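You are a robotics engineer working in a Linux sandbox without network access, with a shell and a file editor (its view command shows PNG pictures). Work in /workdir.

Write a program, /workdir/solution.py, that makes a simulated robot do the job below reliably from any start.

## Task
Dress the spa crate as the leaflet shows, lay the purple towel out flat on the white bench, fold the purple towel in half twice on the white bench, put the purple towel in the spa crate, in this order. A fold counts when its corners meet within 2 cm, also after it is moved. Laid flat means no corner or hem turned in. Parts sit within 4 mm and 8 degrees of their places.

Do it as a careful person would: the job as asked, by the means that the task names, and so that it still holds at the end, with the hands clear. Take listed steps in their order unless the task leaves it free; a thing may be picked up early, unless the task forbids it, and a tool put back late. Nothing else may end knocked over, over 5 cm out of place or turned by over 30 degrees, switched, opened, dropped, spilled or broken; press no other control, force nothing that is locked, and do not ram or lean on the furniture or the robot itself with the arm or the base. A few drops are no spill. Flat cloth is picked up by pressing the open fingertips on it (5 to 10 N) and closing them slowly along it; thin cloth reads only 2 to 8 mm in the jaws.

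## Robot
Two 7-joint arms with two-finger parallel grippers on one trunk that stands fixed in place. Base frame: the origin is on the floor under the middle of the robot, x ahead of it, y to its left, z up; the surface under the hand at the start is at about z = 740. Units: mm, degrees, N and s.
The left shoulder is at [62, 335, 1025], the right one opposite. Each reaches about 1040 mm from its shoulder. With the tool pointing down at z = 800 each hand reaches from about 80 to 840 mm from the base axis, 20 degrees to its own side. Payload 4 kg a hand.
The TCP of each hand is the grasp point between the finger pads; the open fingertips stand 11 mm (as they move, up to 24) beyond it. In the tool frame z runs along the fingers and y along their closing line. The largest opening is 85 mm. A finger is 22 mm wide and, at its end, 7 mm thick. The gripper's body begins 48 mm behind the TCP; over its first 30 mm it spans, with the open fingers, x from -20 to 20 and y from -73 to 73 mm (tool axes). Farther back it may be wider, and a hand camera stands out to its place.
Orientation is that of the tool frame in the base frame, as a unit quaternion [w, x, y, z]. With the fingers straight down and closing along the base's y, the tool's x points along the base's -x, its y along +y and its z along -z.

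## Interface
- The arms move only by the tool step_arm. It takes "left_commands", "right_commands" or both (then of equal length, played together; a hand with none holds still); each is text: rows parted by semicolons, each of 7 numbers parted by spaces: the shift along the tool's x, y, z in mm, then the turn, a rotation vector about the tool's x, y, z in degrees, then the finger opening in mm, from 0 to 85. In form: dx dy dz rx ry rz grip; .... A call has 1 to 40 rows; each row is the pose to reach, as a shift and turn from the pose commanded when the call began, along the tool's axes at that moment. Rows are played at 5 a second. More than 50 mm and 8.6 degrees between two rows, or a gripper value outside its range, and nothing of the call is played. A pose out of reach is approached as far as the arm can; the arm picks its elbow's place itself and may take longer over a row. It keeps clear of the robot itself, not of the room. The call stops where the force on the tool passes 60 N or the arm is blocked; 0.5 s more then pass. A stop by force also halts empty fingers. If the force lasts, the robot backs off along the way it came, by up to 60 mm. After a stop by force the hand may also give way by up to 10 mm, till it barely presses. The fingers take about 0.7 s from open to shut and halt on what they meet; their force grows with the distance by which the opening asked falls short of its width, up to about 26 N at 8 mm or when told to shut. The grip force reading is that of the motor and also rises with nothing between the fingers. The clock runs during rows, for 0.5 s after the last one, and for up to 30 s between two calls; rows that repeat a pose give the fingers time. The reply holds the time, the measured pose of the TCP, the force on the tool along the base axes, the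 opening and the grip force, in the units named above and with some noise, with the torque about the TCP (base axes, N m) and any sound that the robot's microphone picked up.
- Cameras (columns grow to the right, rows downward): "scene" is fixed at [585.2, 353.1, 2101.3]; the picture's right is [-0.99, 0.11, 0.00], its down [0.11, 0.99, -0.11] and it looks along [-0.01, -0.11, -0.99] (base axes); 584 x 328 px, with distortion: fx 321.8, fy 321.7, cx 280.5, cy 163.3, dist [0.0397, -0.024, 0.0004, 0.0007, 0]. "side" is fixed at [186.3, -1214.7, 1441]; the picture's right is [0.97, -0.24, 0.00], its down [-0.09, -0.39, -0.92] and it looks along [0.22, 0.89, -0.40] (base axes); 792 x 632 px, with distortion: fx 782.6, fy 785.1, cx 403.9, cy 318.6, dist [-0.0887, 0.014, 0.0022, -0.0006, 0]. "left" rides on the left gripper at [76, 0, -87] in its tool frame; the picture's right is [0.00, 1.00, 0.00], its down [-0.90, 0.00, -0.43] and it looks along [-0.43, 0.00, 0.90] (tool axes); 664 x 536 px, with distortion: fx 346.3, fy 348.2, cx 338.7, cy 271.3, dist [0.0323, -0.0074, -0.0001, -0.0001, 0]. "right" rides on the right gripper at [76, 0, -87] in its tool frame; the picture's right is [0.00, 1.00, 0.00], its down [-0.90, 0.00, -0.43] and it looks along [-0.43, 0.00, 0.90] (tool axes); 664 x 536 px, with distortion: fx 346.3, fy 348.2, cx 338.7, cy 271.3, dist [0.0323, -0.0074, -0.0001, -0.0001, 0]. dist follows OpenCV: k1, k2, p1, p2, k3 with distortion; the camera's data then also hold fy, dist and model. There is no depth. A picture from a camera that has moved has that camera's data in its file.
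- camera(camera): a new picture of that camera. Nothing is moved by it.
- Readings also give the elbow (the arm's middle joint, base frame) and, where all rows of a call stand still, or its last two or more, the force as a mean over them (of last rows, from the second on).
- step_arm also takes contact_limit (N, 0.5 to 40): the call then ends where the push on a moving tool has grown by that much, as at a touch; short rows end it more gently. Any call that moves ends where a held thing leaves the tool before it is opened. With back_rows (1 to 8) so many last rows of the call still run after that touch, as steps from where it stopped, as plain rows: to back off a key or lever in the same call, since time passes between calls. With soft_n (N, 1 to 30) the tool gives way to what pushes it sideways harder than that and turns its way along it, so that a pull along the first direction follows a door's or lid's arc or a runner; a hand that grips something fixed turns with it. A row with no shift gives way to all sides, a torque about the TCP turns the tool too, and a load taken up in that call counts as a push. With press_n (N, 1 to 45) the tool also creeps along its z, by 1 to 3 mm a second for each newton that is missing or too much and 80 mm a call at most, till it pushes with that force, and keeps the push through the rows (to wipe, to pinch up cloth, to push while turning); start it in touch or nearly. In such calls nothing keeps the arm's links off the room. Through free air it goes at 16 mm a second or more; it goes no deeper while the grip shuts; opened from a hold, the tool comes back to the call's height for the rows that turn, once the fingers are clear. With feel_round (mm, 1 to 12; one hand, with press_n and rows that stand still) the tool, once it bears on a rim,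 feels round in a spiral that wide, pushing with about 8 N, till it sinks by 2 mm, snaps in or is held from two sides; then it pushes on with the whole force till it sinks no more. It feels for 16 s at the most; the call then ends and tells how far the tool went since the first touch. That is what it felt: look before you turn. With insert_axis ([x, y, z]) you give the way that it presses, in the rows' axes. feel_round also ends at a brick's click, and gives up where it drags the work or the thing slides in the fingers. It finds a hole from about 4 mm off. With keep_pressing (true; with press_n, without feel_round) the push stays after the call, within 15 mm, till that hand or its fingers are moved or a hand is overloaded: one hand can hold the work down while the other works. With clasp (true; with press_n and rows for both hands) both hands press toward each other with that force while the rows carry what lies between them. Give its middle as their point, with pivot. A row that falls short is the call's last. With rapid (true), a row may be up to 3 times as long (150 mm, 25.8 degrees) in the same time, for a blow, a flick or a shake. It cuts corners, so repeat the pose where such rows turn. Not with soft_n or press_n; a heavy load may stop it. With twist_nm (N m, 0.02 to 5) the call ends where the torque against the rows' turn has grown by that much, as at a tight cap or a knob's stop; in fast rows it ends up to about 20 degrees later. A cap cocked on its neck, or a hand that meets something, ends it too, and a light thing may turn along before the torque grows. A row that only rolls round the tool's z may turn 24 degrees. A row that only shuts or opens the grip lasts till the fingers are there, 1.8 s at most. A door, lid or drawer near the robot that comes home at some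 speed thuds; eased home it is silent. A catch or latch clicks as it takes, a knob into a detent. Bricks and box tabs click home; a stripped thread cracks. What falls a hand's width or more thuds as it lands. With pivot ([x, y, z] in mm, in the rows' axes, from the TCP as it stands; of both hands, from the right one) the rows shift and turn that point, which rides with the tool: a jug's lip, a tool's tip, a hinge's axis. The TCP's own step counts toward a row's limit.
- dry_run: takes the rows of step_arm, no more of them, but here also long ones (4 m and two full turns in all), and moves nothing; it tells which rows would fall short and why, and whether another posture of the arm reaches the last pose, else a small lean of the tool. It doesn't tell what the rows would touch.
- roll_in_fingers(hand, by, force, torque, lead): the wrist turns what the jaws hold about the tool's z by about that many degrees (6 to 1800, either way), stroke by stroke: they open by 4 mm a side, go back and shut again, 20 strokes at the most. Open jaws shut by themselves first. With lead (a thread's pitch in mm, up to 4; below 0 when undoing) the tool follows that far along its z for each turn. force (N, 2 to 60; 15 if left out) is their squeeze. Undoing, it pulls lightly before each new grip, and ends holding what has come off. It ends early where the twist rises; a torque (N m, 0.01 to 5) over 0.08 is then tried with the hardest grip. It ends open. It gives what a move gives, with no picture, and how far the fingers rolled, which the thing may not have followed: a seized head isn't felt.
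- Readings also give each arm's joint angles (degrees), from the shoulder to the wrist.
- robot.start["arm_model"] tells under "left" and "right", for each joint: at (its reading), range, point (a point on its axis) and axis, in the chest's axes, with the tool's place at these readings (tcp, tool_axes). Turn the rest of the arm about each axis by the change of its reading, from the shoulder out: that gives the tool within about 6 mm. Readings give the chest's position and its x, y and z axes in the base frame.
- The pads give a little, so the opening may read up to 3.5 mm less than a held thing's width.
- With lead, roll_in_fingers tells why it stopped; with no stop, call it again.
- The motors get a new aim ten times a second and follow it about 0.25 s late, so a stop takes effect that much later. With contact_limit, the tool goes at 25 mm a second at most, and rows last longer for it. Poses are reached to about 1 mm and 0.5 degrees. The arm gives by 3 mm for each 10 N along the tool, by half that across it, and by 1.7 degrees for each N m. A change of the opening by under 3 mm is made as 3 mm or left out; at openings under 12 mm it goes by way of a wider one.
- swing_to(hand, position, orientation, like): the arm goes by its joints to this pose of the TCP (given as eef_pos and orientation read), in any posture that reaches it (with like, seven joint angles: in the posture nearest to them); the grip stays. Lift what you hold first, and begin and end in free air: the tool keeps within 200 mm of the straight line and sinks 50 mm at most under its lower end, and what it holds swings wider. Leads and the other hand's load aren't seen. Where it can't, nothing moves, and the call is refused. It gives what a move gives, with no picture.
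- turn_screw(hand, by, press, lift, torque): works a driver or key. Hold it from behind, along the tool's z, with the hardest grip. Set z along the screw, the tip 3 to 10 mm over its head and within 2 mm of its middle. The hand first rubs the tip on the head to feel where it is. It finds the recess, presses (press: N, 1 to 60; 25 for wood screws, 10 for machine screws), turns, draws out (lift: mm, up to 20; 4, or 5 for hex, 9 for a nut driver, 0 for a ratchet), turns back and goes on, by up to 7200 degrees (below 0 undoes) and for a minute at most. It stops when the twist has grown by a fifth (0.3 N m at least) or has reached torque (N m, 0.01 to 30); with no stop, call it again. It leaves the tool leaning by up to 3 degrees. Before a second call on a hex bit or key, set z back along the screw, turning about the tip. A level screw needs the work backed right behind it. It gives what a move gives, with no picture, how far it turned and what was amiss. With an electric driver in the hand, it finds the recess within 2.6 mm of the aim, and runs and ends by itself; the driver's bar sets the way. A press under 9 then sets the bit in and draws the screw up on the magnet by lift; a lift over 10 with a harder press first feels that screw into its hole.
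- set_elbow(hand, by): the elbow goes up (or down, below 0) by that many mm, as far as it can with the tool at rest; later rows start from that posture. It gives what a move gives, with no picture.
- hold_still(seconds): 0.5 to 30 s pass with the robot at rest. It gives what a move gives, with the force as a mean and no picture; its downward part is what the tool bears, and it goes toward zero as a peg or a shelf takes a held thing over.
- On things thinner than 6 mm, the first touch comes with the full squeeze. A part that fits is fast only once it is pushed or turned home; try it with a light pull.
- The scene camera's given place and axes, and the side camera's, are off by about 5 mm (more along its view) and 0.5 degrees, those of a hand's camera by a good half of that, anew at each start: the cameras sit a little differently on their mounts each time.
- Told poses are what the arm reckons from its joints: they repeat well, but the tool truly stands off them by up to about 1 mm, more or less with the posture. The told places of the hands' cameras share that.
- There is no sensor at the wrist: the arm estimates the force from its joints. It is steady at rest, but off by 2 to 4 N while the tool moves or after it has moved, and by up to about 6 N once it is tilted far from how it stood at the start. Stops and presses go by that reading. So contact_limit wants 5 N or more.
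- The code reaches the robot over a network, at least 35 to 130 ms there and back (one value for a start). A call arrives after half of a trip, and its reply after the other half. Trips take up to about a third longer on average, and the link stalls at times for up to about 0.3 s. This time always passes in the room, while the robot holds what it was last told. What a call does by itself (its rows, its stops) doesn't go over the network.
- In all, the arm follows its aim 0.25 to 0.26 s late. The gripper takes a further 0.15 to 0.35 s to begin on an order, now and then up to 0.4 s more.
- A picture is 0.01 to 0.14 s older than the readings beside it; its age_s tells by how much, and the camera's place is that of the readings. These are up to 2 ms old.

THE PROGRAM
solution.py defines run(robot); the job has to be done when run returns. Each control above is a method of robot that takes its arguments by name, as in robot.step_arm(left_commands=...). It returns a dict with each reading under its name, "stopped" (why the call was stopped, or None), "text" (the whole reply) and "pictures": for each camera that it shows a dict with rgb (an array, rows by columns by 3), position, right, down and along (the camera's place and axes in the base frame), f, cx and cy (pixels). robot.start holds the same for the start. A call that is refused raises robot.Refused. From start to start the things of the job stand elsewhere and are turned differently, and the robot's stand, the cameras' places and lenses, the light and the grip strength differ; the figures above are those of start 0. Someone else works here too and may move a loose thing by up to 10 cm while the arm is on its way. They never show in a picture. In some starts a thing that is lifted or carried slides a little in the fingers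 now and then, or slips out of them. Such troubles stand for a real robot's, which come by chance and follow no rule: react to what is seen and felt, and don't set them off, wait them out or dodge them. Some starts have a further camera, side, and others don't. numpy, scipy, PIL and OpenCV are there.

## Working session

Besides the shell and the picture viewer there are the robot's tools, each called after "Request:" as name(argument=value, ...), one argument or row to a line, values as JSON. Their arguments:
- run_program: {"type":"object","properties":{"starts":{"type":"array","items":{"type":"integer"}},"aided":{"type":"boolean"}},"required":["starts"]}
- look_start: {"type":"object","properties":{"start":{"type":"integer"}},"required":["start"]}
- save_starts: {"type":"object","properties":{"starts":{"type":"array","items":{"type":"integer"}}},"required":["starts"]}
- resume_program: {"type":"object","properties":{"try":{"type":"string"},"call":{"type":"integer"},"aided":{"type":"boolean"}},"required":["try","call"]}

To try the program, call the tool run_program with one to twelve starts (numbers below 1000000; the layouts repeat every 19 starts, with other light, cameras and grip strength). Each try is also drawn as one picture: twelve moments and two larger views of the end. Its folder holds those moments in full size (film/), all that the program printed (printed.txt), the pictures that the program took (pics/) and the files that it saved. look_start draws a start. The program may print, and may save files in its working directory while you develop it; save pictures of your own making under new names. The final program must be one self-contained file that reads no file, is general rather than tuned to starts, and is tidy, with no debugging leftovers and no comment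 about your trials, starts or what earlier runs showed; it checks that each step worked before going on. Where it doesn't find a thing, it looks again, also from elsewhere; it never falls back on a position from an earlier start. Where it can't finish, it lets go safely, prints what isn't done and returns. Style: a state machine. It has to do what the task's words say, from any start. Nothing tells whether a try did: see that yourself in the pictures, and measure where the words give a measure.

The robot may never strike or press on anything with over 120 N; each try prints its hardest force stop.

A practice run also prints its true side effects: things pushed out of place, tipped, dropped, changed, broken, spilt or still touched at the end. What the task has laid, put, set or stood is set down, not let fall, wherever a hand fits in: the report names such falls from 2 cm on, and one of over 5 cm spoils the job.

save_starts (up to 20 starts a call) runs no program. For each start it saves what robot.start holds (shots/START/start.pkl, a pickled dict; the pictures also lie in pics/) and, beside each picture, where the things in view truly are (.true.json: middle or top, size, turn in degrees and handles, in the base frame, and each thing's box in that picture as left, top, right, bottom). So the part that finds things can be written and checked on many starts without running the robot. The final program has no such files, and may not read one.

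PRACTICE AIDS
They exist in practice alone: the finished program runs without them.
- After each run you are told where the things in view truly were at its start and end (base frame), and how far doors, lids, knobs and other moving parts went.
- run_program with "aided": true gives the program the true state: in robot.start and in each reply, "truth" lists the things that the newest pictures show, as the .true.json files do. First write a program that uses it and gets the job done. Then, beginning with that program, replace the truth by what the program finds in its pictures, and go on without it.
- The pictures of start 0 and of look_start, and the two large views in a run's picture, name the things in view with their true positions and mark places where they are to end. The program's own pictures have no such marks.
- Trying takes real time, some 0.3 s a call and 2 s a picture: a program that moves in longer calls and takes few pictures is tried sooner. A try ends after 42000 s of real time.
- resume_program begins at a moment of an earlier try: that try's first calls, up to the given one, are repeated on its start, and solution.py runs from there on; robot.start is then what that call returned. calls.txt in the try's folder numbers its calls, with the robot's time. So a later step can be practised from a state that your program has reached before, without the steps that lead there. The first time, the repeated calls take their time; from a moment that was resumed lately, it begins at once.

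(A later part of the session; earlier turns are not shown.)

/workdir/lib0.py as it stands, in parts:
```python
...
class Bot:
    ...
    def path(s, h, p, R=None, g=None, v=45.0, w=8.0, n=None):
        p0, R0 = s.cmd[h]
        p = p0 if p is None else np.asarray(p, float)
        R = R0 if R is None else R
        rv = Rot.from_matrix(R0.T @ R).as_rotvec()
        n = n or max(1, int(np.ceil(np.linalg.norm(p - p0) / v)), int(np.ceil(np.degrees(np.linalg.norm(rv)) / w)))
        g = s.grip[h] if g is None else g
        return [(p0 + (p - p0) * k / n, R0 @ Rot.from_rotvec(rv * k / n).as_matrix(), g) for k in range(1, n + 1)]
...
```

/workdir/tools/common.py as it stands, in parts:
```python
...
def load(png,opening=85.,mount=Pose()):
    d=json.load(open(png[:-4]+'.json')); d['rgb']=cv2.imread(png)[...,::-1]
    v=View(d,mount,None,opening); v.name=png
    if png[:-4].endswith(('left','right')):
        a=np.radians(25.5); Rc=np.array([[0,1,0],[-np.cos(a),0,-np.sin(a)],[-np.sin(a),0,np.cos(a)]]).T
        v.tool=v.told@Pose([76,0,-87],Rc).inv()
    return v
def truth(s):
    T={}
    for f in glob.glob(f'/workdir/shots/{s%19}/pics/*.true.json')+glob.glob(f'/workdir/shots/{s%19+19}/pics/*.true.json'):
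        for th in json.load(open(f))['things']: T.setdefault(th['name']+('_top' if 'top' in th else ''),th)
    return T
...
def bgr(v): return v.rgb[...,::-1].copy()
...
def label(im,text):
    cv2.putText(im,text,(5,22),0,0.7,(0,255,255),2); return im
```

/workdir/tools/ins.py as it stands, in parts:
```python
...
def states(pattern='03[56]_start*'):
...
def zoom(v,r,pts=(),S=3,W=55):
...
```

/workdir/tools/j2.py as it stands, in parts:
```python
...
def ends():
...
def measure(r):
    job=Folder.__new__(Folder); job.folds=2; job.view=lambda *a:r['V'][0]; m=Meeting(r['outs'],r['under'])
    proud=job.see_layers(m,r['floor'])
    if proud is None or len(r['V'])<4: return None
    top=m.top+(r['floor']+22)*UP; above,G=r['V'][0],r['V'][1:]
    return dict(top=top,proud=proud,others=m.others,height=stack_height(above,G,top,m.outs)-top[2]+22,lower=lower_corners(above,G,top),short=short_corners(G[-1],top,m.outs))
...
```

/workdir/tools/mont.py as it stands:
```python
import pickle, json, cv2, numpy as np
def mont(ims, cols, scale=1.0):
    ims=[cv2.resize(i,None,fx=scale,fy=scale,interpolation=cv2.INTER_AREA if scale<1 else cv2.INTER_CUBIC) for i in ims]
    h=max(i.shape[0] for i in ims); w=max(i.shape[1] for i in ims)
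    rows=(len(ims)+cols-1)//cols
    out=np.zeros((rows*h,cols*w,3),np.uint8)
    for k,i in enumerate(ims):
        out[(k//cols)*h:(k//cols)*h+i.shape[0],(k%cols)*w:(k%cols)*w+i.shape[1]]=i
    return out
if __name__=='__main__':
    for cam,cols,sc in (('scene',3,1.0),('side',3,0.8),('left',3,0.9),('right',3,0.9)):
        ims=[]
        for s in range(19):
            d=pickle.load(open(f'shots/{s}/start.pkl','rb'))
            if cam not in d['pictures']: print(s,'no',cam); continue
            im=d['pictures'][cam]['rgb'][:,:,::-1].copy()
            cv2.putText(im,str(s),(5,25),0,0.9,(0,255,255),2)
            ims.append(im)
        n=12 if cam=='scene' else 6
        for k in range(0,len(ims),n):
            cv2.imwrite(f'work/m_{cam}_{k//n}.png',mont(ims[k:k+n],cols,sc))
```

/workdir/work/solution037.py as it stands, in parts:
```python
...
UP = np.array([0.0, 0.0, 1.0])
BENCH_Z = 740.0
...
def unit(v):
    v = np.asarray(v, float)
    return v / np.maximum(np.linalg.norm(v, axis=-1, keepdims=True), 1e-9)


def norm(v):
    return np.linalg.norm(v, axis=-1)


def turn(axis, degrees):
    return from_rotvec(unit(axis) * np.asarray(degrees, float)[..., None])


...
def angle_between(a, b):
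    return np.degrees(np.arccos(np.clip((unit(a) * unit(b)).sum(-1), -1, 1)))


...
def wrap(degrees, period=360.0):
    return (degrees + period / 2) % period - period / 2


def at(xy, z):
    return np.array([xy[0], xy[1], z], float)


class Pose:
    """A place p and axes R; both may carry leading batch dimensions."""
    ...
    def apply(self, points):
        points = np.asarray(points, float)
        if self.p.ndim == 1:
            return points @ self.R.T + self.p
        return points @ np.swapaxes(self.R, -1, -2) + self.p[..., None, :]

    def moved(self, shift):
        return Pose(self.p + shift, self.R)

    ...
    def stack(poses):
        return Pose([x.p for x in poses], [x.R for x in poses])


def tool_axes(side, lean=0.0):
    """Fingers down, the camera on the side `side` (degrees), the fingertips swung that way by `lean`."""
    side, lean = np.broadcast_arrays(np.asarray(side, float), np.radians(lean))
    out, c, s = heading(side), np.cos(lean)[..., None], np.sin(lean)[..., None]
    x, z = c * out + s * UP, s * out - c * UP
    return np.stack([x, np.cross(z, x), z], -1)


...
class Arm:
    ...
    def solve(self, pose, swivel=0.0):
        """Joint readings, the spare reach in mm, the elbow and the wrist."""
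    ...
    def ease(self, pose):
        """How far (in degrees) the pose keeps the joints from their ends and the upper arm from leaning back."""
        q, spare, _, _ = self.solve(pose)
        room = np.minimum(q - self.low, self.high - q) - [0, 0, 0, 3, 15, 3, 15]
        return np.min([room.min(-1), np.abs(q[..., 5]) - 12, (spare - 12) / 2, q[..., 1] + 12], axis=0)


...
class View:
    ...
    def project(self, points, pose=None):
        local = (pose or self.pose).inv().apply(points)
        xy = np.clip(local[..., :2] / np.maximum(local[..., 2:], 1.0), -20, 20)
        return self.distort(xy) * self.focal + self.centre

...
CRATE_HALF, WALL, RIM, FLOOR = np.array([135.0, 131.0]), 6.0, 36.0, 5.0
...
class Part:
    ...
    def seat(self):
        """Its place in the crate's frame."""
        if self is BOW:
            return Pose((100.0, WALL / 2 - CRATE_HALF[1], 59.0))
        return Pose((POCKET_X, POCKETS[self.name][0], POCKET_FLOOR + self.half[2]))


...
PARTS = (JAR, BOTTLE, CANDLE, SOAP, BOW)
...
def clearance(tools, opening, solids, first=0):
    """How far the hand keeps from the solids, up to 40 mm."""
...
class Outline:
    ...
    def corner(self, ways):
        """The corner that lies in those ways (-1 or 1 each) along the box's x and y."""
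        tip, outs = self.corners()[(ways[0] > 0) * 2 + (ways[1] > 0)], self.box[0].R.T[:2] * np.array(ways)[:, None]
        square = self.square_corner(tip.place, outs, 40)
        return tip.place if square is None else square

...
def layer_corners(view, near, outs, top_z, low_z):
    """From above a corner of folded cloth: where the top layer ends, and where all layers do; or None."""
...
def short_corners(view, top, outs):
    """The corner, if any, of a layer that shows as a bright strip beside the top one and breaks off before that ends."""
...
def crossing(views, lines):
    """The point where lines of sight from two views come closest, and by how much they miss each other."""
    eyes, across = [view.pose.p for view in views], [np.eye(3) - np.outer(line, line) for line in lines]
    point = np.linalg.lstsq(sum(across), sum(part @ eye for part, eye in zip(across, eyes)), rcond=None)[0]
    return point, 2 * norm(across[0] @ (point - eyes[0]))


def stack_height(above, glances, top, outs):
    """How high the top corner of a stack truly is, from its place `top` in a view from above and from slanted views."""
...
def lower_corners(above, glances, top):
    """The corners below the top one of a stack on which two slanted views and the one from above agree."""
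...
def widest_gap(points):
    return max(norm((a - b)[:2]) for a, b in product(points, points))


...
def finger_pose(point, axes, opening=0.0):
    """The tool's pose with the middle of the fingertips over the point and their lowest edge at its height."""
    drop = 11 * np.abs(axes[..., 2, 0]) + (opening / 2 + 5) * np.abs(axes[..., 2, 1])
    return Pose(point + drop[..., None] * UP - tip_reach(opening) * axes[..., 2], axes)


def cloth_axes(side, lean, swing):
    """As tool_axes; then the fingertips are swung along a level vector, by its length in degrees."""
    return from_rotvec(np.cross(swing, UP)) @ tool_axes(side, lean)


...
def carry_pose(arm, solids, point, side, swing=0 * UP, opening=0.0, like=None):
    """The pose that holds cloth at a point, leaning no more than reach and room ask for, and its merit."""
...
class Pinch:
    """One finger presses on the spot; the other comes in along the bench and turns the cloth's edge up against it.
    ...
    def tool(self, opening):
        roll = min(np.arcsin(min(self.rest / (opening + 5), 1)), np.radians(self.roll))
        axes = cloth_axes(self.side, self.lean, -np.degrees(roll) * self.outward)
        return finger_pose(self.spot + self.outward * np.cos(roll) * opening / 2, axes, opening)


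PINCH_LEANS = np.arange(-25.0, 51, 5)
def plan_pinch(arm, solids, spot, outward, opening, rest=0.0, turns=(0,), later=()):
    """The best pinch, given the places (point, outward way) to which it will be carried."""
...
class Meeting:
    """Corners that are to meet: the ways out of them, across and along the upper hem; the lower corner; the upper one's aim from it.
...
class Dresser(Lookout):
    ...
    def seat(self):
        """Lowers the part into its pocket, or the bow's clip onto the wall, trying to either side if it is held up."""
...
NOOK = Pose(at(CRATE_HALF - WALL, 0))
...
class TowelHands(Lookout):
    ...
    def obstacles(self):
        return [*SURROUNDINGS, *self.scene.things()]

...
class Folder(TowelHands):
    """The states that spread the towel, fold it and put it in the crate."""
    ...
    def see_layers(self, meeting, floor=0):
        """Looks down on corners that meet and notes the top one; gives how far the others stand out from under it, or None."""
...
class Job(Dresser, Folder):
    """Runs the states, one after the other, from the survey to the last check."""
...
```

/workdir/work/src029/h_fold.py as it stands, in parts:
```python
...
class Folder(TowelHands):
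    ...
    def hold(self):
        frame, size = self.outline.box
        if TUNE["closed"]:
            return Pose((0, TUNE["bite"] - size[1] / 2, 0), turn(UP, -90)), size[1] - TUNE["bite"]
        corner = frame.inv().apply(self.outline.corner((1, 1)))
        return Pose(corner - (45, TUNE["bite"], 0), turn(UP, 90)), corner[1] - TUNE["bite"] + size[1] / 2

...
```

```bash
cd /workdir && cat > tools/j6.py <<'EOF'
__name__='x'
exec(open('/workdir/tools/j2.py').read())
R=pickle.load(open('work/funnel507.pkl','rb'))+pickle.load(open('work/funnel513.pkl','rb')); ims=[]
for r in R:
    if r['floor']!=int(sys.argv[1]): continue
    V=[load(f,85.,Pose(*r['mount'])) for f in r['files']]
    for v in V: v.white=r['white']
    job=Folder.__new__(Folder); job.folds=2; job.view=lambda *a:V[0]; m=Meeting(r['outs'],r['under']); proud=job.see_layers(m,r['floor'])
    if proud is None: print(r['run'],'none'); top=m.under+22*UP; line='none'
    else:
        top=m.top+(r['floor']+22)*UP; L=lambda P:' '.join('%d,%d'%tuple(np.round((p-top)@r['outs'].T)) for p in P)
        line='%s proud %d,%d others %s'%(r['run'],*proud.round(),L(m.others))
        if len(V)==4:
            lo,sh=lower_corners(V[0],V[1:],top),short_corners(V[3],top,m.outs); h=stack_height(V[0],V[1:],top,m.outs)-top[2]+22
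            line+=' | h%.0f gap %.0f/%.0f short %s'%(h,widest_gap([top,*m.others,*lo]),widest_gap([top,*m.others,*lo,*sh]),L(sh))
        print(line)
    if len(V)==1 or r['floor']:
        steps=np.arange(60.,-100,-0.75); px=V[0].project(top+steps[:,None,None]*r['outs'][0]+steps[::-1][:,None]*r['outs'][1]).astype(np.float32)
        im=cv2.remap(bgr(V[0]),px[...,0],px[...,1],cv2.INTER_LINEAR); im=(np.clip(im/np.percentile(im,70),0,1)**0.9*255).astype(np.uint8); ims.append(label(im,r['run']))
    V=None
cv2.imwrite('/workdir/work/a.png',mont(ims,6,1.0))
EOF
python3 tools/j6.py 0
```

```text
507/512 proud 19,11 others 5,13 21,-4
507/726 proud 20,-1 others 20,-8
507/828 proud 11,-1 others 12,-1 | h25 gap 13/14 short 14,-1
507/1155 proud 24,4 others 18,6 24,-1
507/1287 proud 11,0 others 12,-2 | h24 gap 13/13 short 12,-2
507/1512 proud 13,7 others 14,6 | h25 gap 15/15 short 
507/1793 proud 14,2 others 9,4 16,-9
507/1941 proud 13,3 others 11,5 | h26 gap 13/13 short 
508/686 proud 0,1 others -8,3 | h24 gap 9/42 short 28,-20
509/577 proud 10,0 others 9,-5 | h27 gap 12/15 short 12,-10
509/816 proud 18,0 others 19,0 | h26 gap 20/22 short 20,-11
509/1131 proud 9,-2 others 11,-11 | h24 gap 16/18 short 12,-13
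509/1345 proud 4,1 others 3,2 | h25 gap 4/4 short 
509/1601 proud 15,-1 others 16,-4 | h28 gap 18/18 short 17,-4
509/1797 proud 11,-1 others 11,-2 | h26 gap 17/17 short 12,-4
510/362 proud 7,5 others 6,7 | h24 gap 9/9 short 
511/484 proud 8,4 others 9,-13 | h31 gap 17/17 short 7,-9
511/731 proud 26,2 others 27,1 28,0
511/928 proud 11,4 others 11,-9 | h31 gap 15/15 short 9,-10
511/1105 proud 14,-1 others 11,0 15,-9 | h25 gap 17/17 short 14,-2
511/1355 proud 13,9 others 8,11 15,-4 | h26 gap 17/22 short 15,-10
511/1492 proud 15,1 others 12,3 17,-12
511/1681 proud 27,2 others 28,3
511/1829 proud 10,3 others 11,1 | h22 gap 11/13 short 10,-9
511/1957 proud 20,11 others 20,11
511/2143 proud 6,-3 others 7,-7 | h22 gap 10/10 short 
511/2341 proud 8,4 others 8,4 | h25 gap 9/9 short 
511/2510 proud 9,1 others 7,3 | h27 gap 8/8 short 
512/495 proud 22,8 others 15,9 24,-8
512/751 proud 14,12 others 6,14 16,1 | h23 gap 23/23 short 
512/918 proud 28,9 others 20,12 28,7
512/1196 proud 24,17 others 19,20
512/1352 proud 7,5 others 8,3 | h24 gap 9/9 short 
513/559 proud 22,5 others 24,-4
513/833 proud 12,3 others 10,4 | h27 gap 12/12 short 
513/1051 proud 5,10 others 6,10 | h25 gap 12/12 short 
513/1365 proud 25,3 others 23,5
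513/1509 proud 9,2 others 10,3 | h27 gap 16/16 short 
513/1776 proud 33,-2 others 30,-4 36,-9
513/1980 proud 9,8 others 11,7 | h28 gap 17/17 short 
514/398 proud 8,2 others 8,4 | h24 gap 10/10 short 
514/644 proud 10,-2 others 7,-5 | h31 gap 10/10 short 7,-2
514/1038 proud 8,-1 others 9,-4 | h24 gap 19/19 short 10,-2
514/1270 proud 12,-2 others 7,-2 13,-12 | h30 gap 18/18 short 13,-8
514/1628 proud 14,3 others 10,5 | h25 gap 12/12 short 
515/412 proud 14,15 others 14,-11 -9,17
515/599 proud 24,9 others 20,10 26,-1
515/1112 proud 12,24 others 10,1 -25,27
515/1371 proud 17,13 others 9,15 17,-4
515/1507 proud 13,17 others 15,-8 -1,18
515/1702 proud 33,11 others 20,13 34,3
515/2186 proud 5,10 others 3,10 | h28 gap 11/11 short 
516/370 proud 11,4 others 10,6 | h20 gap 12/25 short 9,-18
516/564 proud 12,6 others 9,8 14,-5 | h27 gap 15/15 short 11,-4
516/741 proud 4,10 others 5,12 | h27 gap 13/13 short 
517/357 proud 20,7 others 21,6
517/504 proud 10,10 others 9,-5 -10,11
517/663 proud 18,5 others 16,5 | h29 gap 17/17 short 
517/853 proud 12,12 others 1,15 14,-8
517/1277 proud 9,3 others 8,-5 | h27 gap 11/11 short 8,-5
517/1539 proud 9,8 others -4,9 10,1 | h24 gap 22/22 short 
517/1697 proud 6,12 others 8,1 -1,13 | h24 gap 16/16 short 
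518/456 proud 27,13 others 27,11
518/657 proud 26,0 others 28,0
518/837 proud 10,12 others 11,0 -18,14
518/1304 proud 15,4 others 14,3 | h29 gap 14/15 short 15,-2
```

View /workdir/work/a.png

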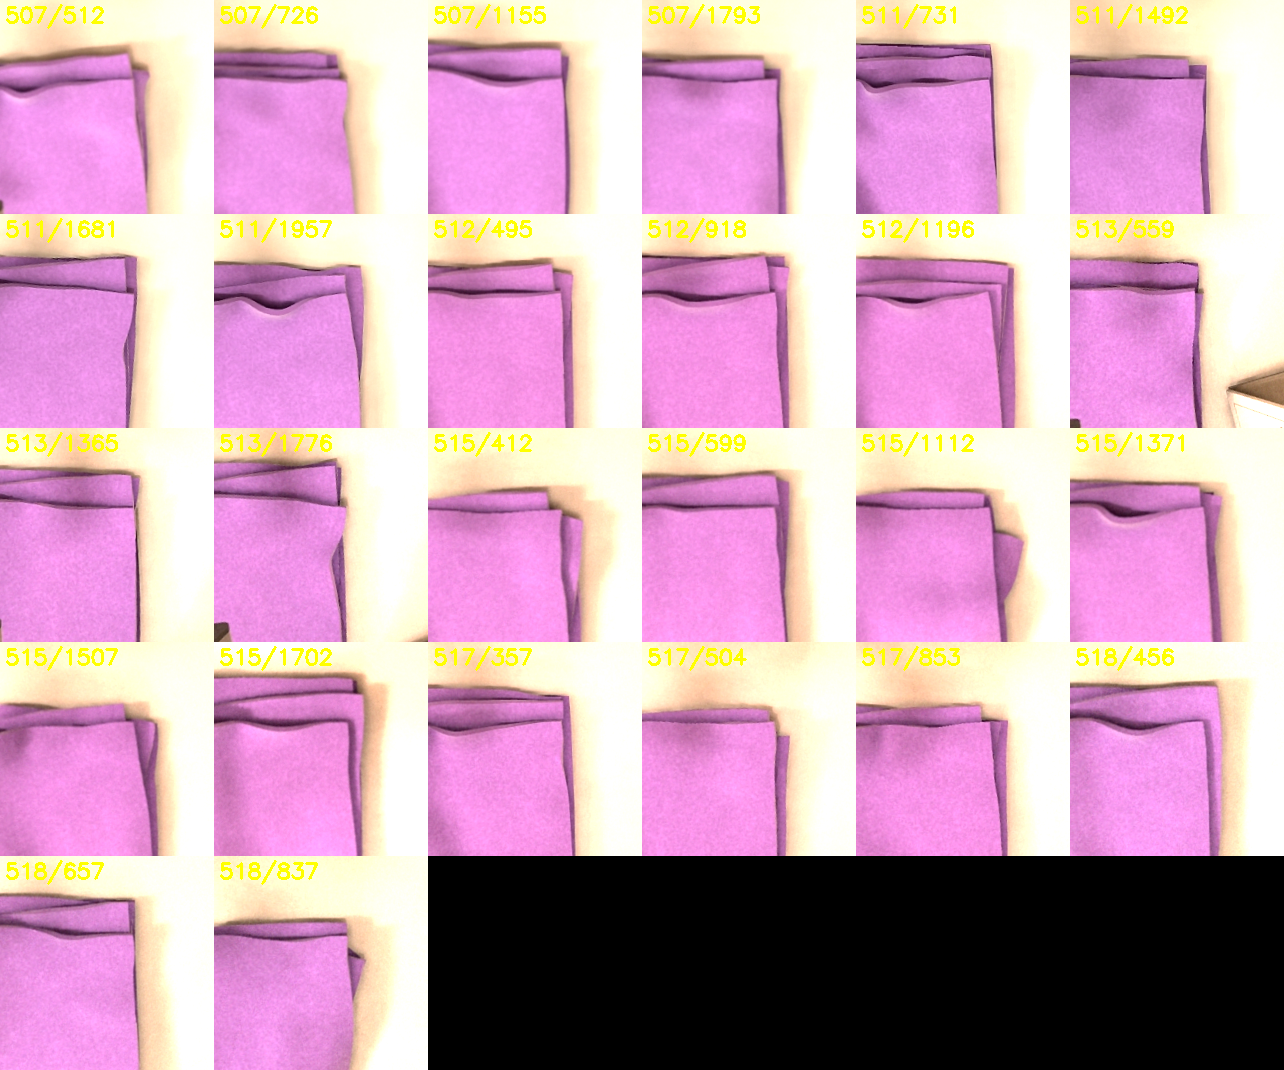

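```bash
cd /workdir && cat > tools/j7.py <<'EOF'
exec(open('/workdir/tools/ins.py').read())
for pat in ('035_start*','036_start*'):
    S=[r for r in states(pat) if r['word']=='bench']
    K=np.array([(r['k']-r['k'][3])@r['outs'].T for r in S]); P=np.array([r['proud'] for r in S if r['proud'] is not None])
    print(pat,len(S),'proud pct',np.percentile(P[:,0],(10,25,50,75,90)).round(),np.percentile(P[:,1],(10,50,90)).round())
    print(' L1..L3 rel. to top: median',np.median(K[:,:3],0).round().tolist())
    print(' along',[tuple(k[:3,0].round().astype(int).tolist()) for k in K])
    for da in (-3,0,3,5,7,10):
        row=[]
        for dc in (-3,0,3,6):
            Q=K.copy(); Q[:,2:]+=(da,dc); g=norm(Q[:,:,None]-Q[:,None]).max((1,2)); row.append('%2d/%2d'%((g<18).sum(),(g<14).sum()))
        print('  shift',da,row)
EOF
python3 tools/j7.py; python3 tools/j6.py 5
```

```text
035_start* 27 proud pct [ 6.  8. 11. 17. 25.] [-1.  5. 12.]
 L1..L3 rel. to top: median [[6.0, 5.0], [7.0, 2.0], [9.0, -2.0]]
 along [(18, 24, 10), (5, 1, 5), (7, 3, 11), (14, 16, 14), (-3, 0, 8), (5, 8, 9), (-1, 2, 2), (10, 7, 11), (9, 9, 16), (19, 21, 20), (-9, -5, 8), (4, 5, 17), (-3, 4, 2), (-2, 5, 7), (21, 17, 28), (9, 7, 10), (11, 10, -19), (6, 6, 7), (5, 8, 9), (3, 7, 11), (3, 5, 6), (0, 3, 9), (15, 17, 17), (12, 9, 15), (16, 19, 5), (1, 6, 8), (26, 21, 33)]
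  shift -3 ['15/11', '17/12', '18/10', '16/10']
  shift 0 ['17/11', '17/11', '20/13', '19/10']
  shift 3 ['14/10', '18/12', '19/11', '20/11']
  shift 5 ['15/ 9', '16/11', '20/10', '19/ 8']
  shift 7 ['14/ 7', '16/ 9', '16/ 8', '19/ 6']
  shift 10 ['12/ 1', '15/ 4', '15/ 2', '16/ 1']
036_start* 30 proud pct [ 6.  8. 10. 14. 18.] [-1.  4.  9.]
 L1..L3 rel. to top: median [[6.0, 2.0], [2.0, 2.0], [9.0, -4.0]]
 along [(9, 6, 11), (3, -2, 4), (4, 6, 12), (17, 8, 6), (-4, 0, 0), (3, 4, 9), (-2, -2, 9), (-8, 0, 11), (9, 9, 17), (7, 1, 5), (76, 76, 82), (10, 10, 13), (12, 9, 14), (5, 7, 6), (22, 19, 3), (4, 0, 7), (12, 8, 9), (-2, -4, 13), (7, 0, 3), (-3, -1, 8), (3, 0, 8), (7, 1, 10), (21, 17, 22), (2, 2, 7), (2, 2, 8), (14, 6, 16), (-3, -2, 5), (6, 4, 9), (6, 2, 10), (1, 3, 11)]
  shift -3 ['19/15', '21/15', '22/15', '22/13']
  shift 0 ['21/14', '23/16', '22/14', '22/13']
  shift 3 ['20/10', '22/12', '23/12', '22/10']
  shift 5 ['18/ 9', '22/13', '23/10', '22/ 8']
  shift 7 ['16/ 8', '18/ 8', '21/ 7', '18/ 3']
  shift 10 ['12/ 4', '14/ 2', '14/ 2', '11/ 2']
507/873 proud 19,2 others -6,5 14,3
507/1332 proud 6,-1 others 7,-14 | h16 gap 16/16 short 8,-7
507/1557 proud 14,3 others 5,6 12,1 | h18 gap 12/12 short 
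507/1986 proud 12,1 others 5,2 | h32 gap 6/6 short 
509/625 proud 14,-1 others 16,-21
509/1845 proud 5,1 others 7,-14 | h31 gap 16/16 short 
510/412 proud 5,1 others -2,4 | h21 gap 4/4 short 
511/531 proud 14,-2 others 15,0 | h26 gap 15/22 short 16,-16
511/972 proud 10,-2 others 9,-3 14,-12
511/1150 proud 10,-1 others 10,-9 | h28 gap 31/31 short 11,-4
511/2187 proud 5,-3 others 8,-9 | h21 gap 12/13 short 7,-11
511/2384 proud 11,-1 others 5,-8 | h29 gap 24/24 short 
511/2554 proud 13,-2 others 10,-1 15,-11 | h25 gap 19/19 short 
512/1396 proud 9,0 others 5,-9 | h33 gap 13/13 short 
513/1095 proud 4,-1 others  | h21 gap 10/10 short 
513/2023 proud 11,-1 others 11,-3 | h24 gap 14/15 short 13,-3
514/689 proud 5,-1 others 8,-10 | h36 gap 13/13 short 7,-8
514/1083 proud 1,0 others 8,-8 | h28 gap 24/24 short 
514/1315 proud 4,-2 others 8,-20 -30,1
514/1673 proud 7,0 others 5,2 | h24 gap 5/5 short 
515/2230 proud 5,11 others 6,8 | h23 gap 10/10 short 
516/608 proud 13,4 others 10,-18
516/785 proud 3,-1 others 4,1 | h23 gap 5/5 short 
517/710 proud 26,3 others 16,6 25,-5
517/1322 proud 6,1 others 3,3 | h42 gap 5/5 short 
517/1743 proud 7,5 others 6,7 | h24 gap 9/10 short 6,-3
518/1349 proud 11,2 others 11,4 | h26 gap 12/15 short 14,-6
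```

View /workdir/work/a.png

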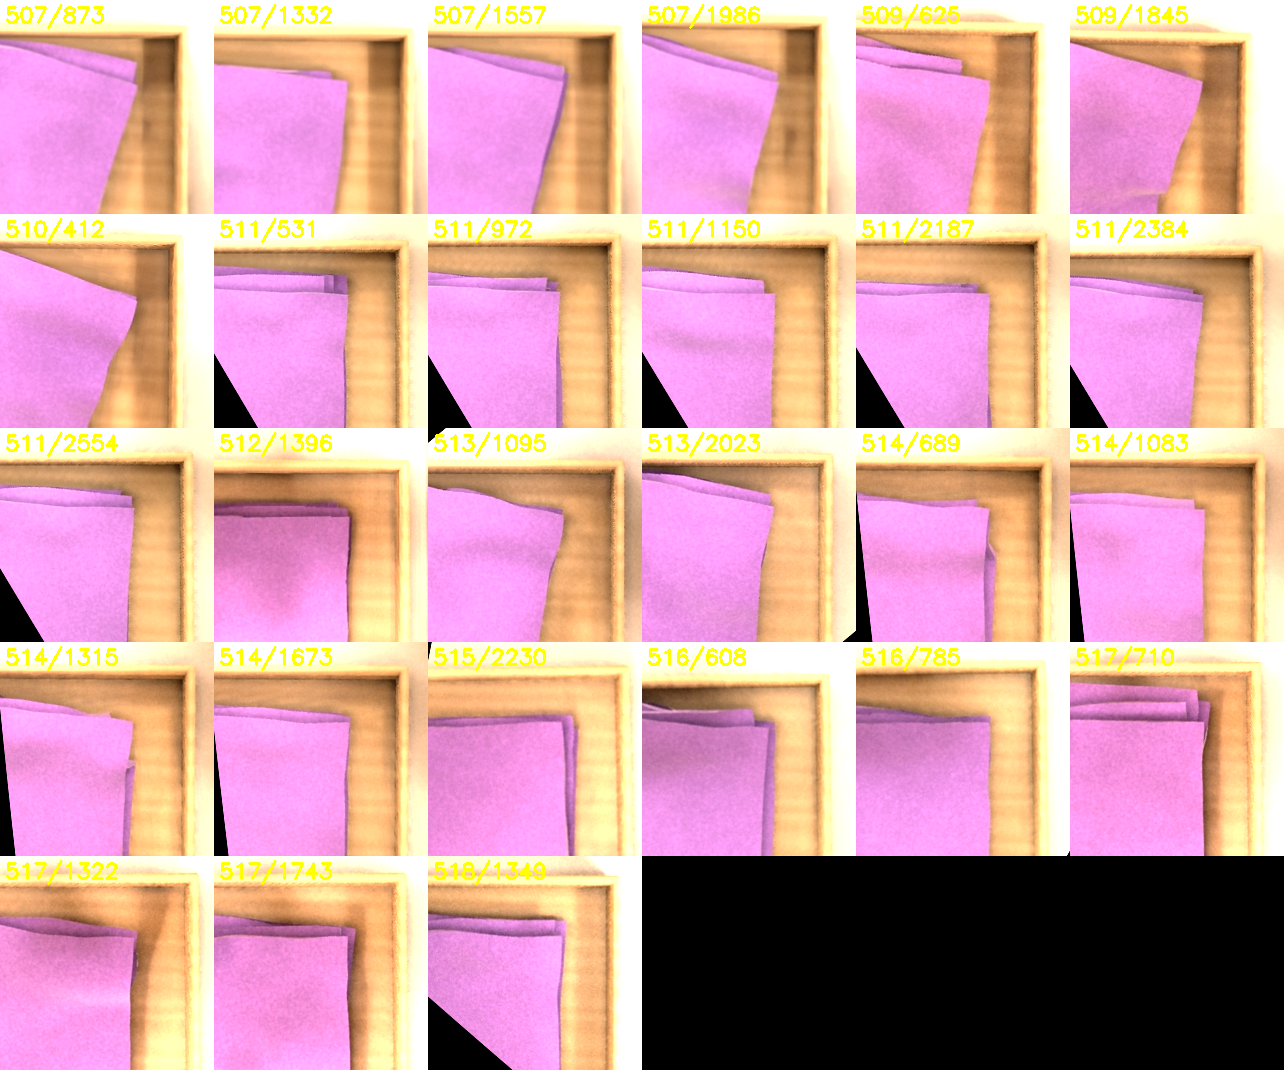

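```bash
cd /workdir && cat > tools/j8.py <<'EOF'
exec(open('/workdir/tools/ins.py').read())
K={507:(438,106,150),508:(577,109,-113),509:(542,126,170),510:(514,131,161),511:(593,73,89),512:(647,137,0),513:(465,142,110),514:(498,94,95),515:(525,109,-107),516:(649,78,90),517:(497,68,-88),518:(537,100,-169)}
num=lambda f:int(os.path.basename(f).split('_')[0])
R=pickle.load(open('work/funnel507.pkl','rb'))+pickle.load(open('work/funnel513.pkl','rb')); ims=[]
for s in map(int,sys.argv[1:]):
    r=[r for r in R if r['run'].startswith(str(s))][0]; crate=Pose((*K[s][:2],740),turn(UP,K[s][2])); nook=crate@NOOK
    P=sorted(glob.glob('/workdir/runs/037_start%d/pics/*_left.png'%s),key=num)
    J=[json.load(open(f[:-4]+'.json')) for f in P]; Z=np.array([j['position'][2] for j in J])
    for i in range(8,len(P)-1):
        if 990<Z[i]<1030 and norm((np.array(J[i]['position'])-nook.apply((-37,-33,0)))[:2])<30 and Z[i-1]<1170:
            for j in (i-1,i+1):
                v=load(P[j],85.,Pose(*r['mount'])); steps=np.arange(-160.,160,1.55)
                px=v.project(crate.apply(np.stack(np.broadcast_arrays(steps[None,:],-steps[:,None],25),-1))).astype(np.float32)
                im=cv2.remap(bgr(v),px[...,0],px[...,1],cv2.INTER_LINEAR); im=(np.clip(im/np.percentile(im,70),0,1)**1.3*255).astype(np.uint8); ims.append(label(im,'%d/%d'%(s,num(P[j]))))
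cv2.imwrite('/workdir/work/a.png',mont(ims,6,1.0))
EOF
python3 tools/j8.py 507 509 510 513 518 512 515 516 517; grep -n "CRATE_HALF\b.*=\|INSERT_EDGE.*=\|^WALL\|WALL," src/c_crate.py | head -4
```

```text
6:CRATE_HALF, WALL, RIM, FLOOR = np.array([135.0, 131.0]), 6.0, 36.0, 5.0
7:INSERT_EDGE, INSERT_TOP, POCKET_X, POCKET_FLOOR = -68.0, 27.0, -99.0, 8.0
50:                line(normal, half - WALL, INSERT_TOP, 15 - length, length - 15 if normal[0] else -76, -1, "blue")
```

View /workdir/work/a.png

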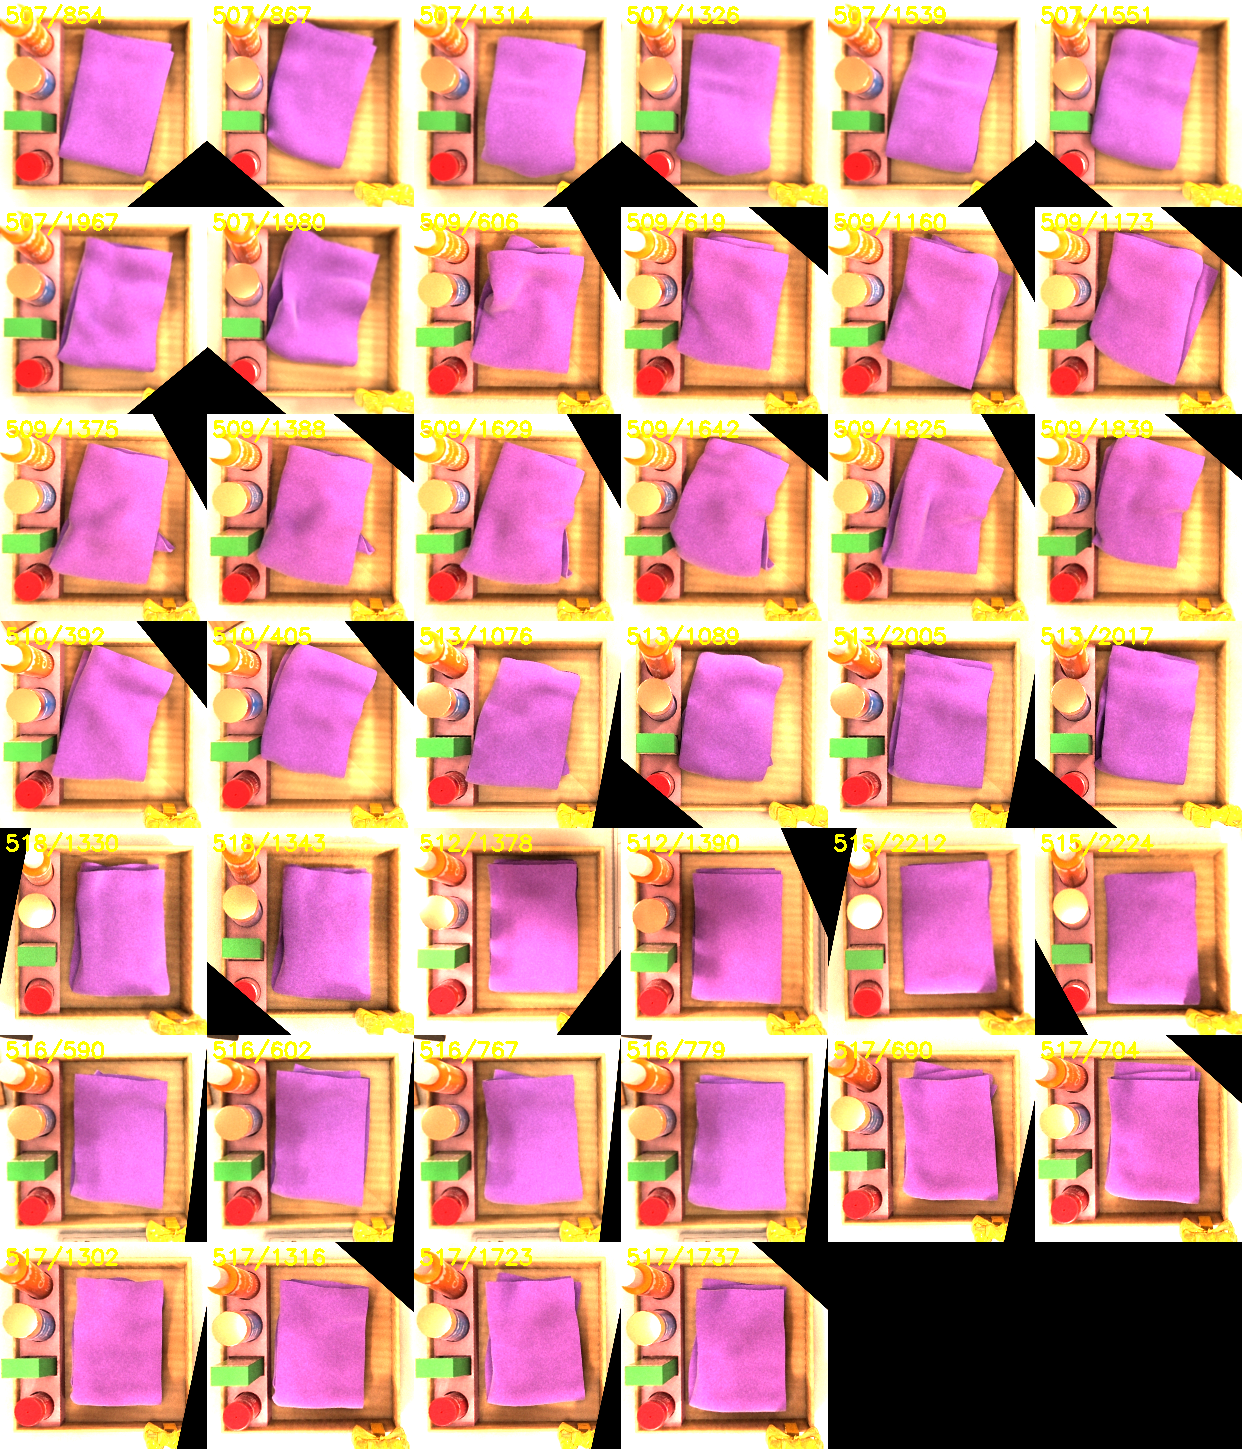

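```bash
cd /workdir && grep -n "def tool_axes" -A6 src/*.py | cut -c1-200; cat > tools/j9.py <<'EOF'
exec(open('/workdir/tools/common.py').read())
class R: pass
def plan(s,pack=(505,540)):
    R.start=pickle.load(open('/workdir/shots/%d/start.pkl'%s,'rb')); job=Job(R); T=truth(s); c=T['spa crate']; sc=job.scene
    sc.crate=Pose((*c['centre'][:2],740),turn(UP,c['yaw'])); sc.seated={p:p.seat() for p in PARTS}
    arm=job.rig.arms['left']; size=np.array([147.,218]); frame=Pose((*pack,740),turn(UP,-3)); corner=at(size/2,0); hold=Pose((-50,-64,0),turn(UP,90))
    start,depth=frame@hold.moved(corner),corner[1]+hold.p[1]+size[1]/2
    solids,place=job.obstacles(),NOOK@Pose((-26,-13,FLOOR),turn(UP,-7))@hold; goal=sc.crate@place
    later=[(goal.apply(point),goal.R[:,0]) for point in ((0,0,15),(-depth,0,depth+170))]
    pinch=plan_pinch(arm,solids,start.p,start.R[:,0],77,18,later=later); side=pinch.side+wrap(goal.yaw-start.yaw)
    stations=(depth-12,depth+55,0),(depth-12,depth+8,0),(depth-48,depth-22,0),(48,60,0),(6,28,-8),(0,13,-8)
    pose=carry_pose(arm,solids,goal.apply((12-depth,0,depth+170)),side)[0]; P=[pose]; M=[]
    for back,height,lean in stations:
        pt=goal.apply((-back,0,height)); pose,m=carry_pose(arm,solids,pt,side,lean*goal.R[:,0],45*(pt[2]<BENCH_Z+35),pose); P.append(pose)
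        up=finger_pose(pt,cloth_axes(side,0,lean*goal.R[:,0])); M.append((int(arm.ease(up)),int(clearance(up,45*(pt[2]<BENCH_Z+35),solids))))
    tilt=lambda p,f:'%d/%d'%tuple(np.degrees(np.arcsin(f.R.T[1::-1]@p.R[:,2])).round())
    print(s,np.round(c['centre'][:2]),int(c['yaw']),'flank',int(wrap(pinch.side-start.yaw)),'pick',tilt(pinch.tool(77),start),'|',' '.join(tilt(p,goal) for p in P),'| upright ease,room',M[1],M[3],M[5])
if __name__=='__main__':
    for s in range(19): plan(s)
EOF
python3 tools/j9.py
```

```text
src/a_base.py:108:def tool_axes(side, lean=0.0):
src/a_base.py-109-    """Fingers down, the camera on the side `side` (degrees), the fingertips swung that way by `lean`."""
src/a_base.py-110-    side, lean = np.broadcast_arrays(np.asarray(side, float), np.radians(lean))
src/a_base.py-111-    out, c, s = heading(side), np.cos(lean)[..., None], np.sin(lean)[..., None]
src/a_base.py-112-    x, z = c * out + s * UP, s * out - c * UP
src/a_base.py-113-    return np.stack([x, np.cross(z, x), z], -1)
src/a_base.py-114-
0 [465. 143.] 110 flank -90 pick 0/-13 | 0/0 0/0 0/0 0/0 0/0 -5/-3 -5/-3 | upright ease,room (41, 40) (26, 40) (4, 11)
1 [498.  94.] 95 flank -90 pick 0/-13 | 0/0 0/0 0/0 0/0 0/0 0/-3 0/-3 | upright ease,room (44, 40) (32, 40) (8, 11)
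2 [526. 110.] -108 flank -90 pick 5/-13 | 0/0 0/0 0/0 0/0 0/0 0/-8 0/-3 | upright ease,room (35, 40) (39, 40) (47, 11)
3 [651.  79.] 90 flank -90 pick 0/-13 | 0/-25 0/-15 0/-10 0/-5 0/0 0/-8 0/-3 | upright ease,room (-10, 40) (45, 40) (25, 11)
4 [501.  67.] -89 flank -90 pick 0/-13 | 0/0 0/0 0/0 0/0 0/0 0/-8 0/-3 | upright ease,room (38, 40) (40, 40) (47, 11)
5 [538.  99.] -170 flank 90 pick 0/-13 | 0/0 0/0 0/0 0/0 0/0 0/-8 0/-3 | upright ease,room (38, 40) (36, 40) (42, 11)
6 [567.  72.] 86 flank -90 pick 0/-13 | 5/-10 5/0 0/0 0/0 0/0 0/-8 0/-3 | upright ease,room (23, 40) (41, 40) (15, 11)
7 [532. 115.] 174 flank -90 pick 0/-13 | 30/-21 25/-14 20/-14 20/-9 10/-10 10/-8 10/-8 | upright ease,room (-17, 40) (-6, 40) (11, 11)
8 [499.  97.] -168 flank 90 pick 0/-13 | 0/0 0/0 0/0 0/0 0/0 0/-8 0/-3 | upright ease,room (34, 40) (32, 40) (39, 11)
9 [583. 104.] -162 flank 90 pick 0/-13 | 0/0 0/0 0/0 0/0 0/0 0/-8 0/-3 | upright ease,room (42, 40) (41, 40) (50, 11)
10 [634.  65.] 102 flank -90 pick 0/-13 | 0/-20 0/-10 0/-10 0/0 0/0 0/-8 0/-3 | upright ease,room (0, 40) (42, 40) (25, 11)
11 [596. 105.] -180 flank -90 pick 0/-13 | 30/-17 30/-9 25/-9 20/-9 15/-5 10/-8 10/-3 | upright ease,room (-11, 40) (-1, 40) (11, 11)
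12 [474. 116.] 59 flank -90 pick 0/-13 | 0/0 0/0 0/0 0/0 0/0 0/-3 5/-3 | upright ease,room (45, 40) (31, 40) (6, 11)
13 [438. 106.] 150 flank -90 pick 0/-13 | 20/9 20/5 20/0 15/5 5/15 5/-13 5/-13 | upright ease,room (-1, 40) (-14, 40) (1, 11)
14 [576. 109.] -113 flank 90 pick 0/-13 | 0/0 0/0 0/0 0/0 0/0 0/-8 0/-3 | upright ease,room (40, 40) (44, 40) (28, 11)
15 [540. 124.] 170 flank -90 pick 0/-13 | 30/21 30/9 20/14 20/14 15/-10 10/-8 10/-8 | upright ease,room (-16, 40) (-11, 40) (6, 11)
16 [514. 129.] 161 flank -90 pick 0/-13 | 25/14 25/5 25/5 20/9 10/15 10/-13 10/-13 | upright ease,room (-7, 40) (-19, 40) (0, 11)
17 [592.  72.] 89 flank -90 pick 0/-13 | 0/-15 0/-5 0/-5 0/0 0/0 0/-8 0/-3 | upright ease,room (14, 40) (44, 40) (18, 11)
18 [646. 136.] 0 flank -90 pick 0/-13 | -20/0 -10/0 -5/0 0/0 0/0 0/-8 0/-3 | upright ease,room (7, 40) (30, 40) (38, 11)
```

```bash
cd /workdir && cat > tools/j10.py <<'EOF'
exec(open('/workdir/tools/common.py').read())
class R: pass
for s in range(19):
    R.start=pickle.load(open('/workdir/shots/%d/start.pkl'%s,'rb')); job=Job(R); T=truth(s); c=T['spa crate']; sc=job.scene
    sc.crate=Pose((*c['centre'][:2],740),turn(UP,c['yaw'])); sc.seated={p:p.seat() for p in PARTS}
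    arm=job.rig.arms['left']; hold=Pose((-50,-64,0),turn(UP,90)); depth=154
    solids,place=job.obstacles(),NOOK@Pose((-26,-13,FLOOR),turn(UP,-7))@hold; goal=sc.crate@place
    pts=goal.apply([(-b,0,h) for b,h in ((depth-12,depth+170),(depth-12,depth+55),(depth-12,depth+8),(depth-48,depth-22),(48,60),(6,28),(0,13))]); row=[]
    for flank in (-90,90):
        up=finger_pose(pts,np.broadcast_to(tool_axes(goal.yaw+flank),(7,3,3))); row.append('%s room %d j7 %d..%d'%(arm.ease(up).astype(int),clearance(up,0,solids).min(),*arm.solve(up)[0][[0,-1],6]))
    print(s,int(c['yaw']),' | '.join(row))
for pack,yaw in (((505,540),-3),((478,560),11),((500,480),-10),((520,500),5),((450,520),0)):
    start=Pose((*pack,740),turn(UP,yaw))@hold.moved((73,109,0)); row=[]
    for flank in (-90,90):
        p=Pinch(start.p,start.R[:,0],77,start.yaw+flank,18,28,PINCH_LEANS[3:8]); row.append('%s j7 %d'%(np.minimum(arm.ease(p.tool(77)),arm.ease(p.tool(14))).astype(int),arm.solve(p.tool(14))[0][2,6]))
    print(pack,yaw,' | '.join(row))
EOF
python3 tools/j10.py
```

```text
0 110 [24 40 41 39 26 17 14] room 12 j7 -118..-128 | [24 40 42 41 26 17 14] room 12 j7 61..51
1 95 [17 37 44 48 32 23 20] room 12 j7 -108..-115 | [17 37 44 48 32 23 20] room 12 j7 71..64
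2 -108 [28 32 35 42 39 40 39] room 12 j7 84..85 | [28 32 35 42 39 40 39] room 12 j7 -95..-94
3 90 [-41 -18 -10  10  45  42  39] room 12 j7 -101..-103 | [-41 -18 -10  10  45  42  39] room 12 j7 78..76
4 -89 [27 35 38 44 40 41 40] room 12 j7 56..64 | [27 35 36 38 40 41 40] room 12 j7 -123..-115
5 -170 [ 2  2  2  6 12 15 16] room 12 j7 157..143 | [27 35 38 42 36 34 33] room 12 j7 -22..-36
6 86 [-10  15  23  42  41  32  29] room 12 j7 -100..-103 | [-10  15  23  42  41  32  29] room 12 j7 79..76
7 174 [-17 -17 -17 -13  -6  -1   0] room 12 j7 177..160 | [26 37 39 42 33 30 28] room 12 j7 -2..-19
8 -168 [ 6  6  6 10 16 20 21] room 12 j7 153..138 | [27 31 34 38 32 31 29] room 12 j7 -26..-41
9 -162 [ 9  9  9 12 17 21 21] room 12 j7 150..138 | [24 40 42 46 41 40 39] room 12 j7 -29..-41
10 102 [-31  -6   0  20  42  40  37] room 12 j7 -113..-119 | [-31  -6   0  20  49  40  37] room 12 j7 66..60
11 -180 [-11 -11 -11  -7  -1   2   2] room 12 j7 171..157 | [21 41 46 49 41 39 37] room 12 j7 -8..-22
12 59 [17 38 45 47 31 22 19] room 12 j7 -76..-72 | [17 38 45 47 31 22 19] room 12 j7 103..107
13 150 [ -1  -1  -1  -6 -14 -19 -18] room 12 j7 -161..178 | [26 30 33 35 25 19 16] room 12 j7 18..-1
14 -113 [25 37 40 46 44 46 46] room 12 j7 93..92 | [25 37 40 46 44 46 46] room 12 j7 -86..-87
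15 170 [-16 -16 -16 -18 -11  -7  -6] room 12 j7 -176..166 | [25 38 41 43 34 30 28] room 12 j7 3..-13
16 161 [ -7  -7  -7 -11 -19 -15 -14] room 12 j7 -167..174 | [26 36 39 41 31 26 24] room 12 j7 12..-5
17 89 [-18   6  14  35  44  34  32] room 12 j7 -102..-105 | [-18   6  14  35  44  34  32] room 12 j7 77..74
18 0 [-25   0   7  16  30  35  36] room 12 j7 -17..-5 | [-25  -2  -2  -5 -10 -14 -14] room 12 j7 162..174
(505, 540) -3 [23 30 37 42 36] j7 52 | [36 31 26 22 19] j7 -127
(478, 560) 11 [32 39 42 35 29] j7 49 | [29 25 20 16 13] j7 -130
(500, 480) -10 [28 34 40 39 33] j7 54 | [33 33 28 23 20] j7 -125
(520, 500) 5 [31 38 42 36 29] j7 47 | [29 23 18 14 11] j7 -132
(450, 520) 0 [35 41 39 34 29] j7 56 | [29 34 28 23 19] j7 -123
```

```bash
cd /workdir && cat > tools/j11.py <<'EOF'
__name__='x'
exec(open('/workdir/tools/j2.py').read())
ims=[]
for r in ends():
    m=measure(r); top=m['top']; above=r['V'][0]; row=[]
    for v in r['V'][1:]:
        seen=layer_corners(v,top,r['outs'],top[2],top[2])
        if seen:
            p,miss=crossing((above,v),(unit(top-above.pose.p),unit(at(seen[0],top[2])-v.pose.p))); row.append('sl%d h%.1f m%.1f'%(angle_between(top-v.pose.p,-UP),p[2]-745,miss))
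    print(r['run'],int(r['k'][3,2]-745),'above sl%d'%angle_between(top-above.pose.p,-UP),row)
    if r['run']=='512': ims+=[label(zoom(v,r,v.project(top[None])),r['run']) for v in r['V']]
cv2.imwrite('/workdir/work/a.png',mont(ims,4,1.0))
EOF
python3 tools/j11.py; python3 - <<'EOF'
exec(open('/workdir/tools/ins.py').read())
T=pickle.load(open('/workdir/work/table.pkl','rb')); S=states()
for t in T:
    if t['word']!='end' and t['floor']:
        r=S[int(t['run'])]; l=int(r['run'][-3:])%19
        if l in (18,3,10,17,6): print(l,'h%.1f z%d gap%d'%(t['height'],t['z'],t['gap']),end=' | ')
EOF
```

```text
507 31 above sl1 ['sl39 h33.7 m0.4', 'sl32 h32.4 m0.2', 'sl27 h30.7 m0.5']
509 27 above sl2 ['sl38 h33.2 m3.3', 'sl47 h30.9 m0.5', 'sl49 h29.1 m0.1']
510 16 above sl1 ['sl37 h21.9 m1.0', 'sl46 h21.3 m0.7', 'sl49 h21.2 m0.1']
511 22 above sl1 ['sl39 h24.7 m0.6', 'sl46 h26.2 m0.2', 'sl48 h25.5 m0.0']
512 20 above sl1 ['sl37 h32.7 m1.1', 'sl38 h29.1 m6.6', 'sl25 h21.8 m7.1']
513 19 above sl0 ['sl38 h16.9 m2.2', 'sl39 h23.6 m5.6', 'sl42 h26.5 m3.9']
514 19 above sl2 ['sl38 h24.3 m0.6', 'sl45 h24.0 m1.0', 'sl48 h23.8 m0.0']
515 21 above sl1 ['sl39 h23.3 m2.0', 'sl47 h23.1 m1.6', 'sl51 h23.6 m0.9']
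516 20 above sl3 ['sl39 h23.3 m0.0', 'sl46 h21.9 m1.4', 'sl49 h22.8 m2.0']
517 20 above sl1 ['sl38 h24.5 m0.1', 'sl40 h24.3 m1.1', 'sl50 h23.6 m1.0']
518 22 above sl3 ['sl39 h27.0 m0.1', 'sl47 h25.9 m0.1', 'sl50 h26.1 m0.1']
3 h19.8 z14 gap21 | 3 h20.6 z14 gap22 | 3 h38.6 z35 gap22 | 3 h24.2 z20 gap20 | 3 h25.8 z21 gap12 | 3 h24.9 z20 gap14 | 17 h43.2 z38 gap23 | 17 h32.0 z25 gap28 | 17 h24.1 z20 gap12 | 17 h23.6 z20 gap12 | 3 h23.9 z21 gap20 | 3 h24.0 z21 gap12 | 6 h22.6 z18 gap18 | 10 h15.2 z10 gap160 | 
```

View /workdir/work/a.png

```text
The path /workdir/work/a.png does not exist. Please provide a valid path.
```

```bash
cd /workdir && ls -la work/*.png | tail -3; python3 tools/j11.py > /dev/null; cp work/a.png work/v512.png; ls -la work/v512.png
```

```text
-rw-r--r-- 1 agent agent  623759 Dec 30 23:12 work/r0.png
-rw-r--r-- 1 agent agent  540156 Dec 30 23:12 work/r1.png
-rw-r--r-- 1 agent agent  554727 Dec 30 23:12 work/r2.png
-rw-r--r-- 1 agent agent 491831 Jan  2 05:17 work/v512.png
```

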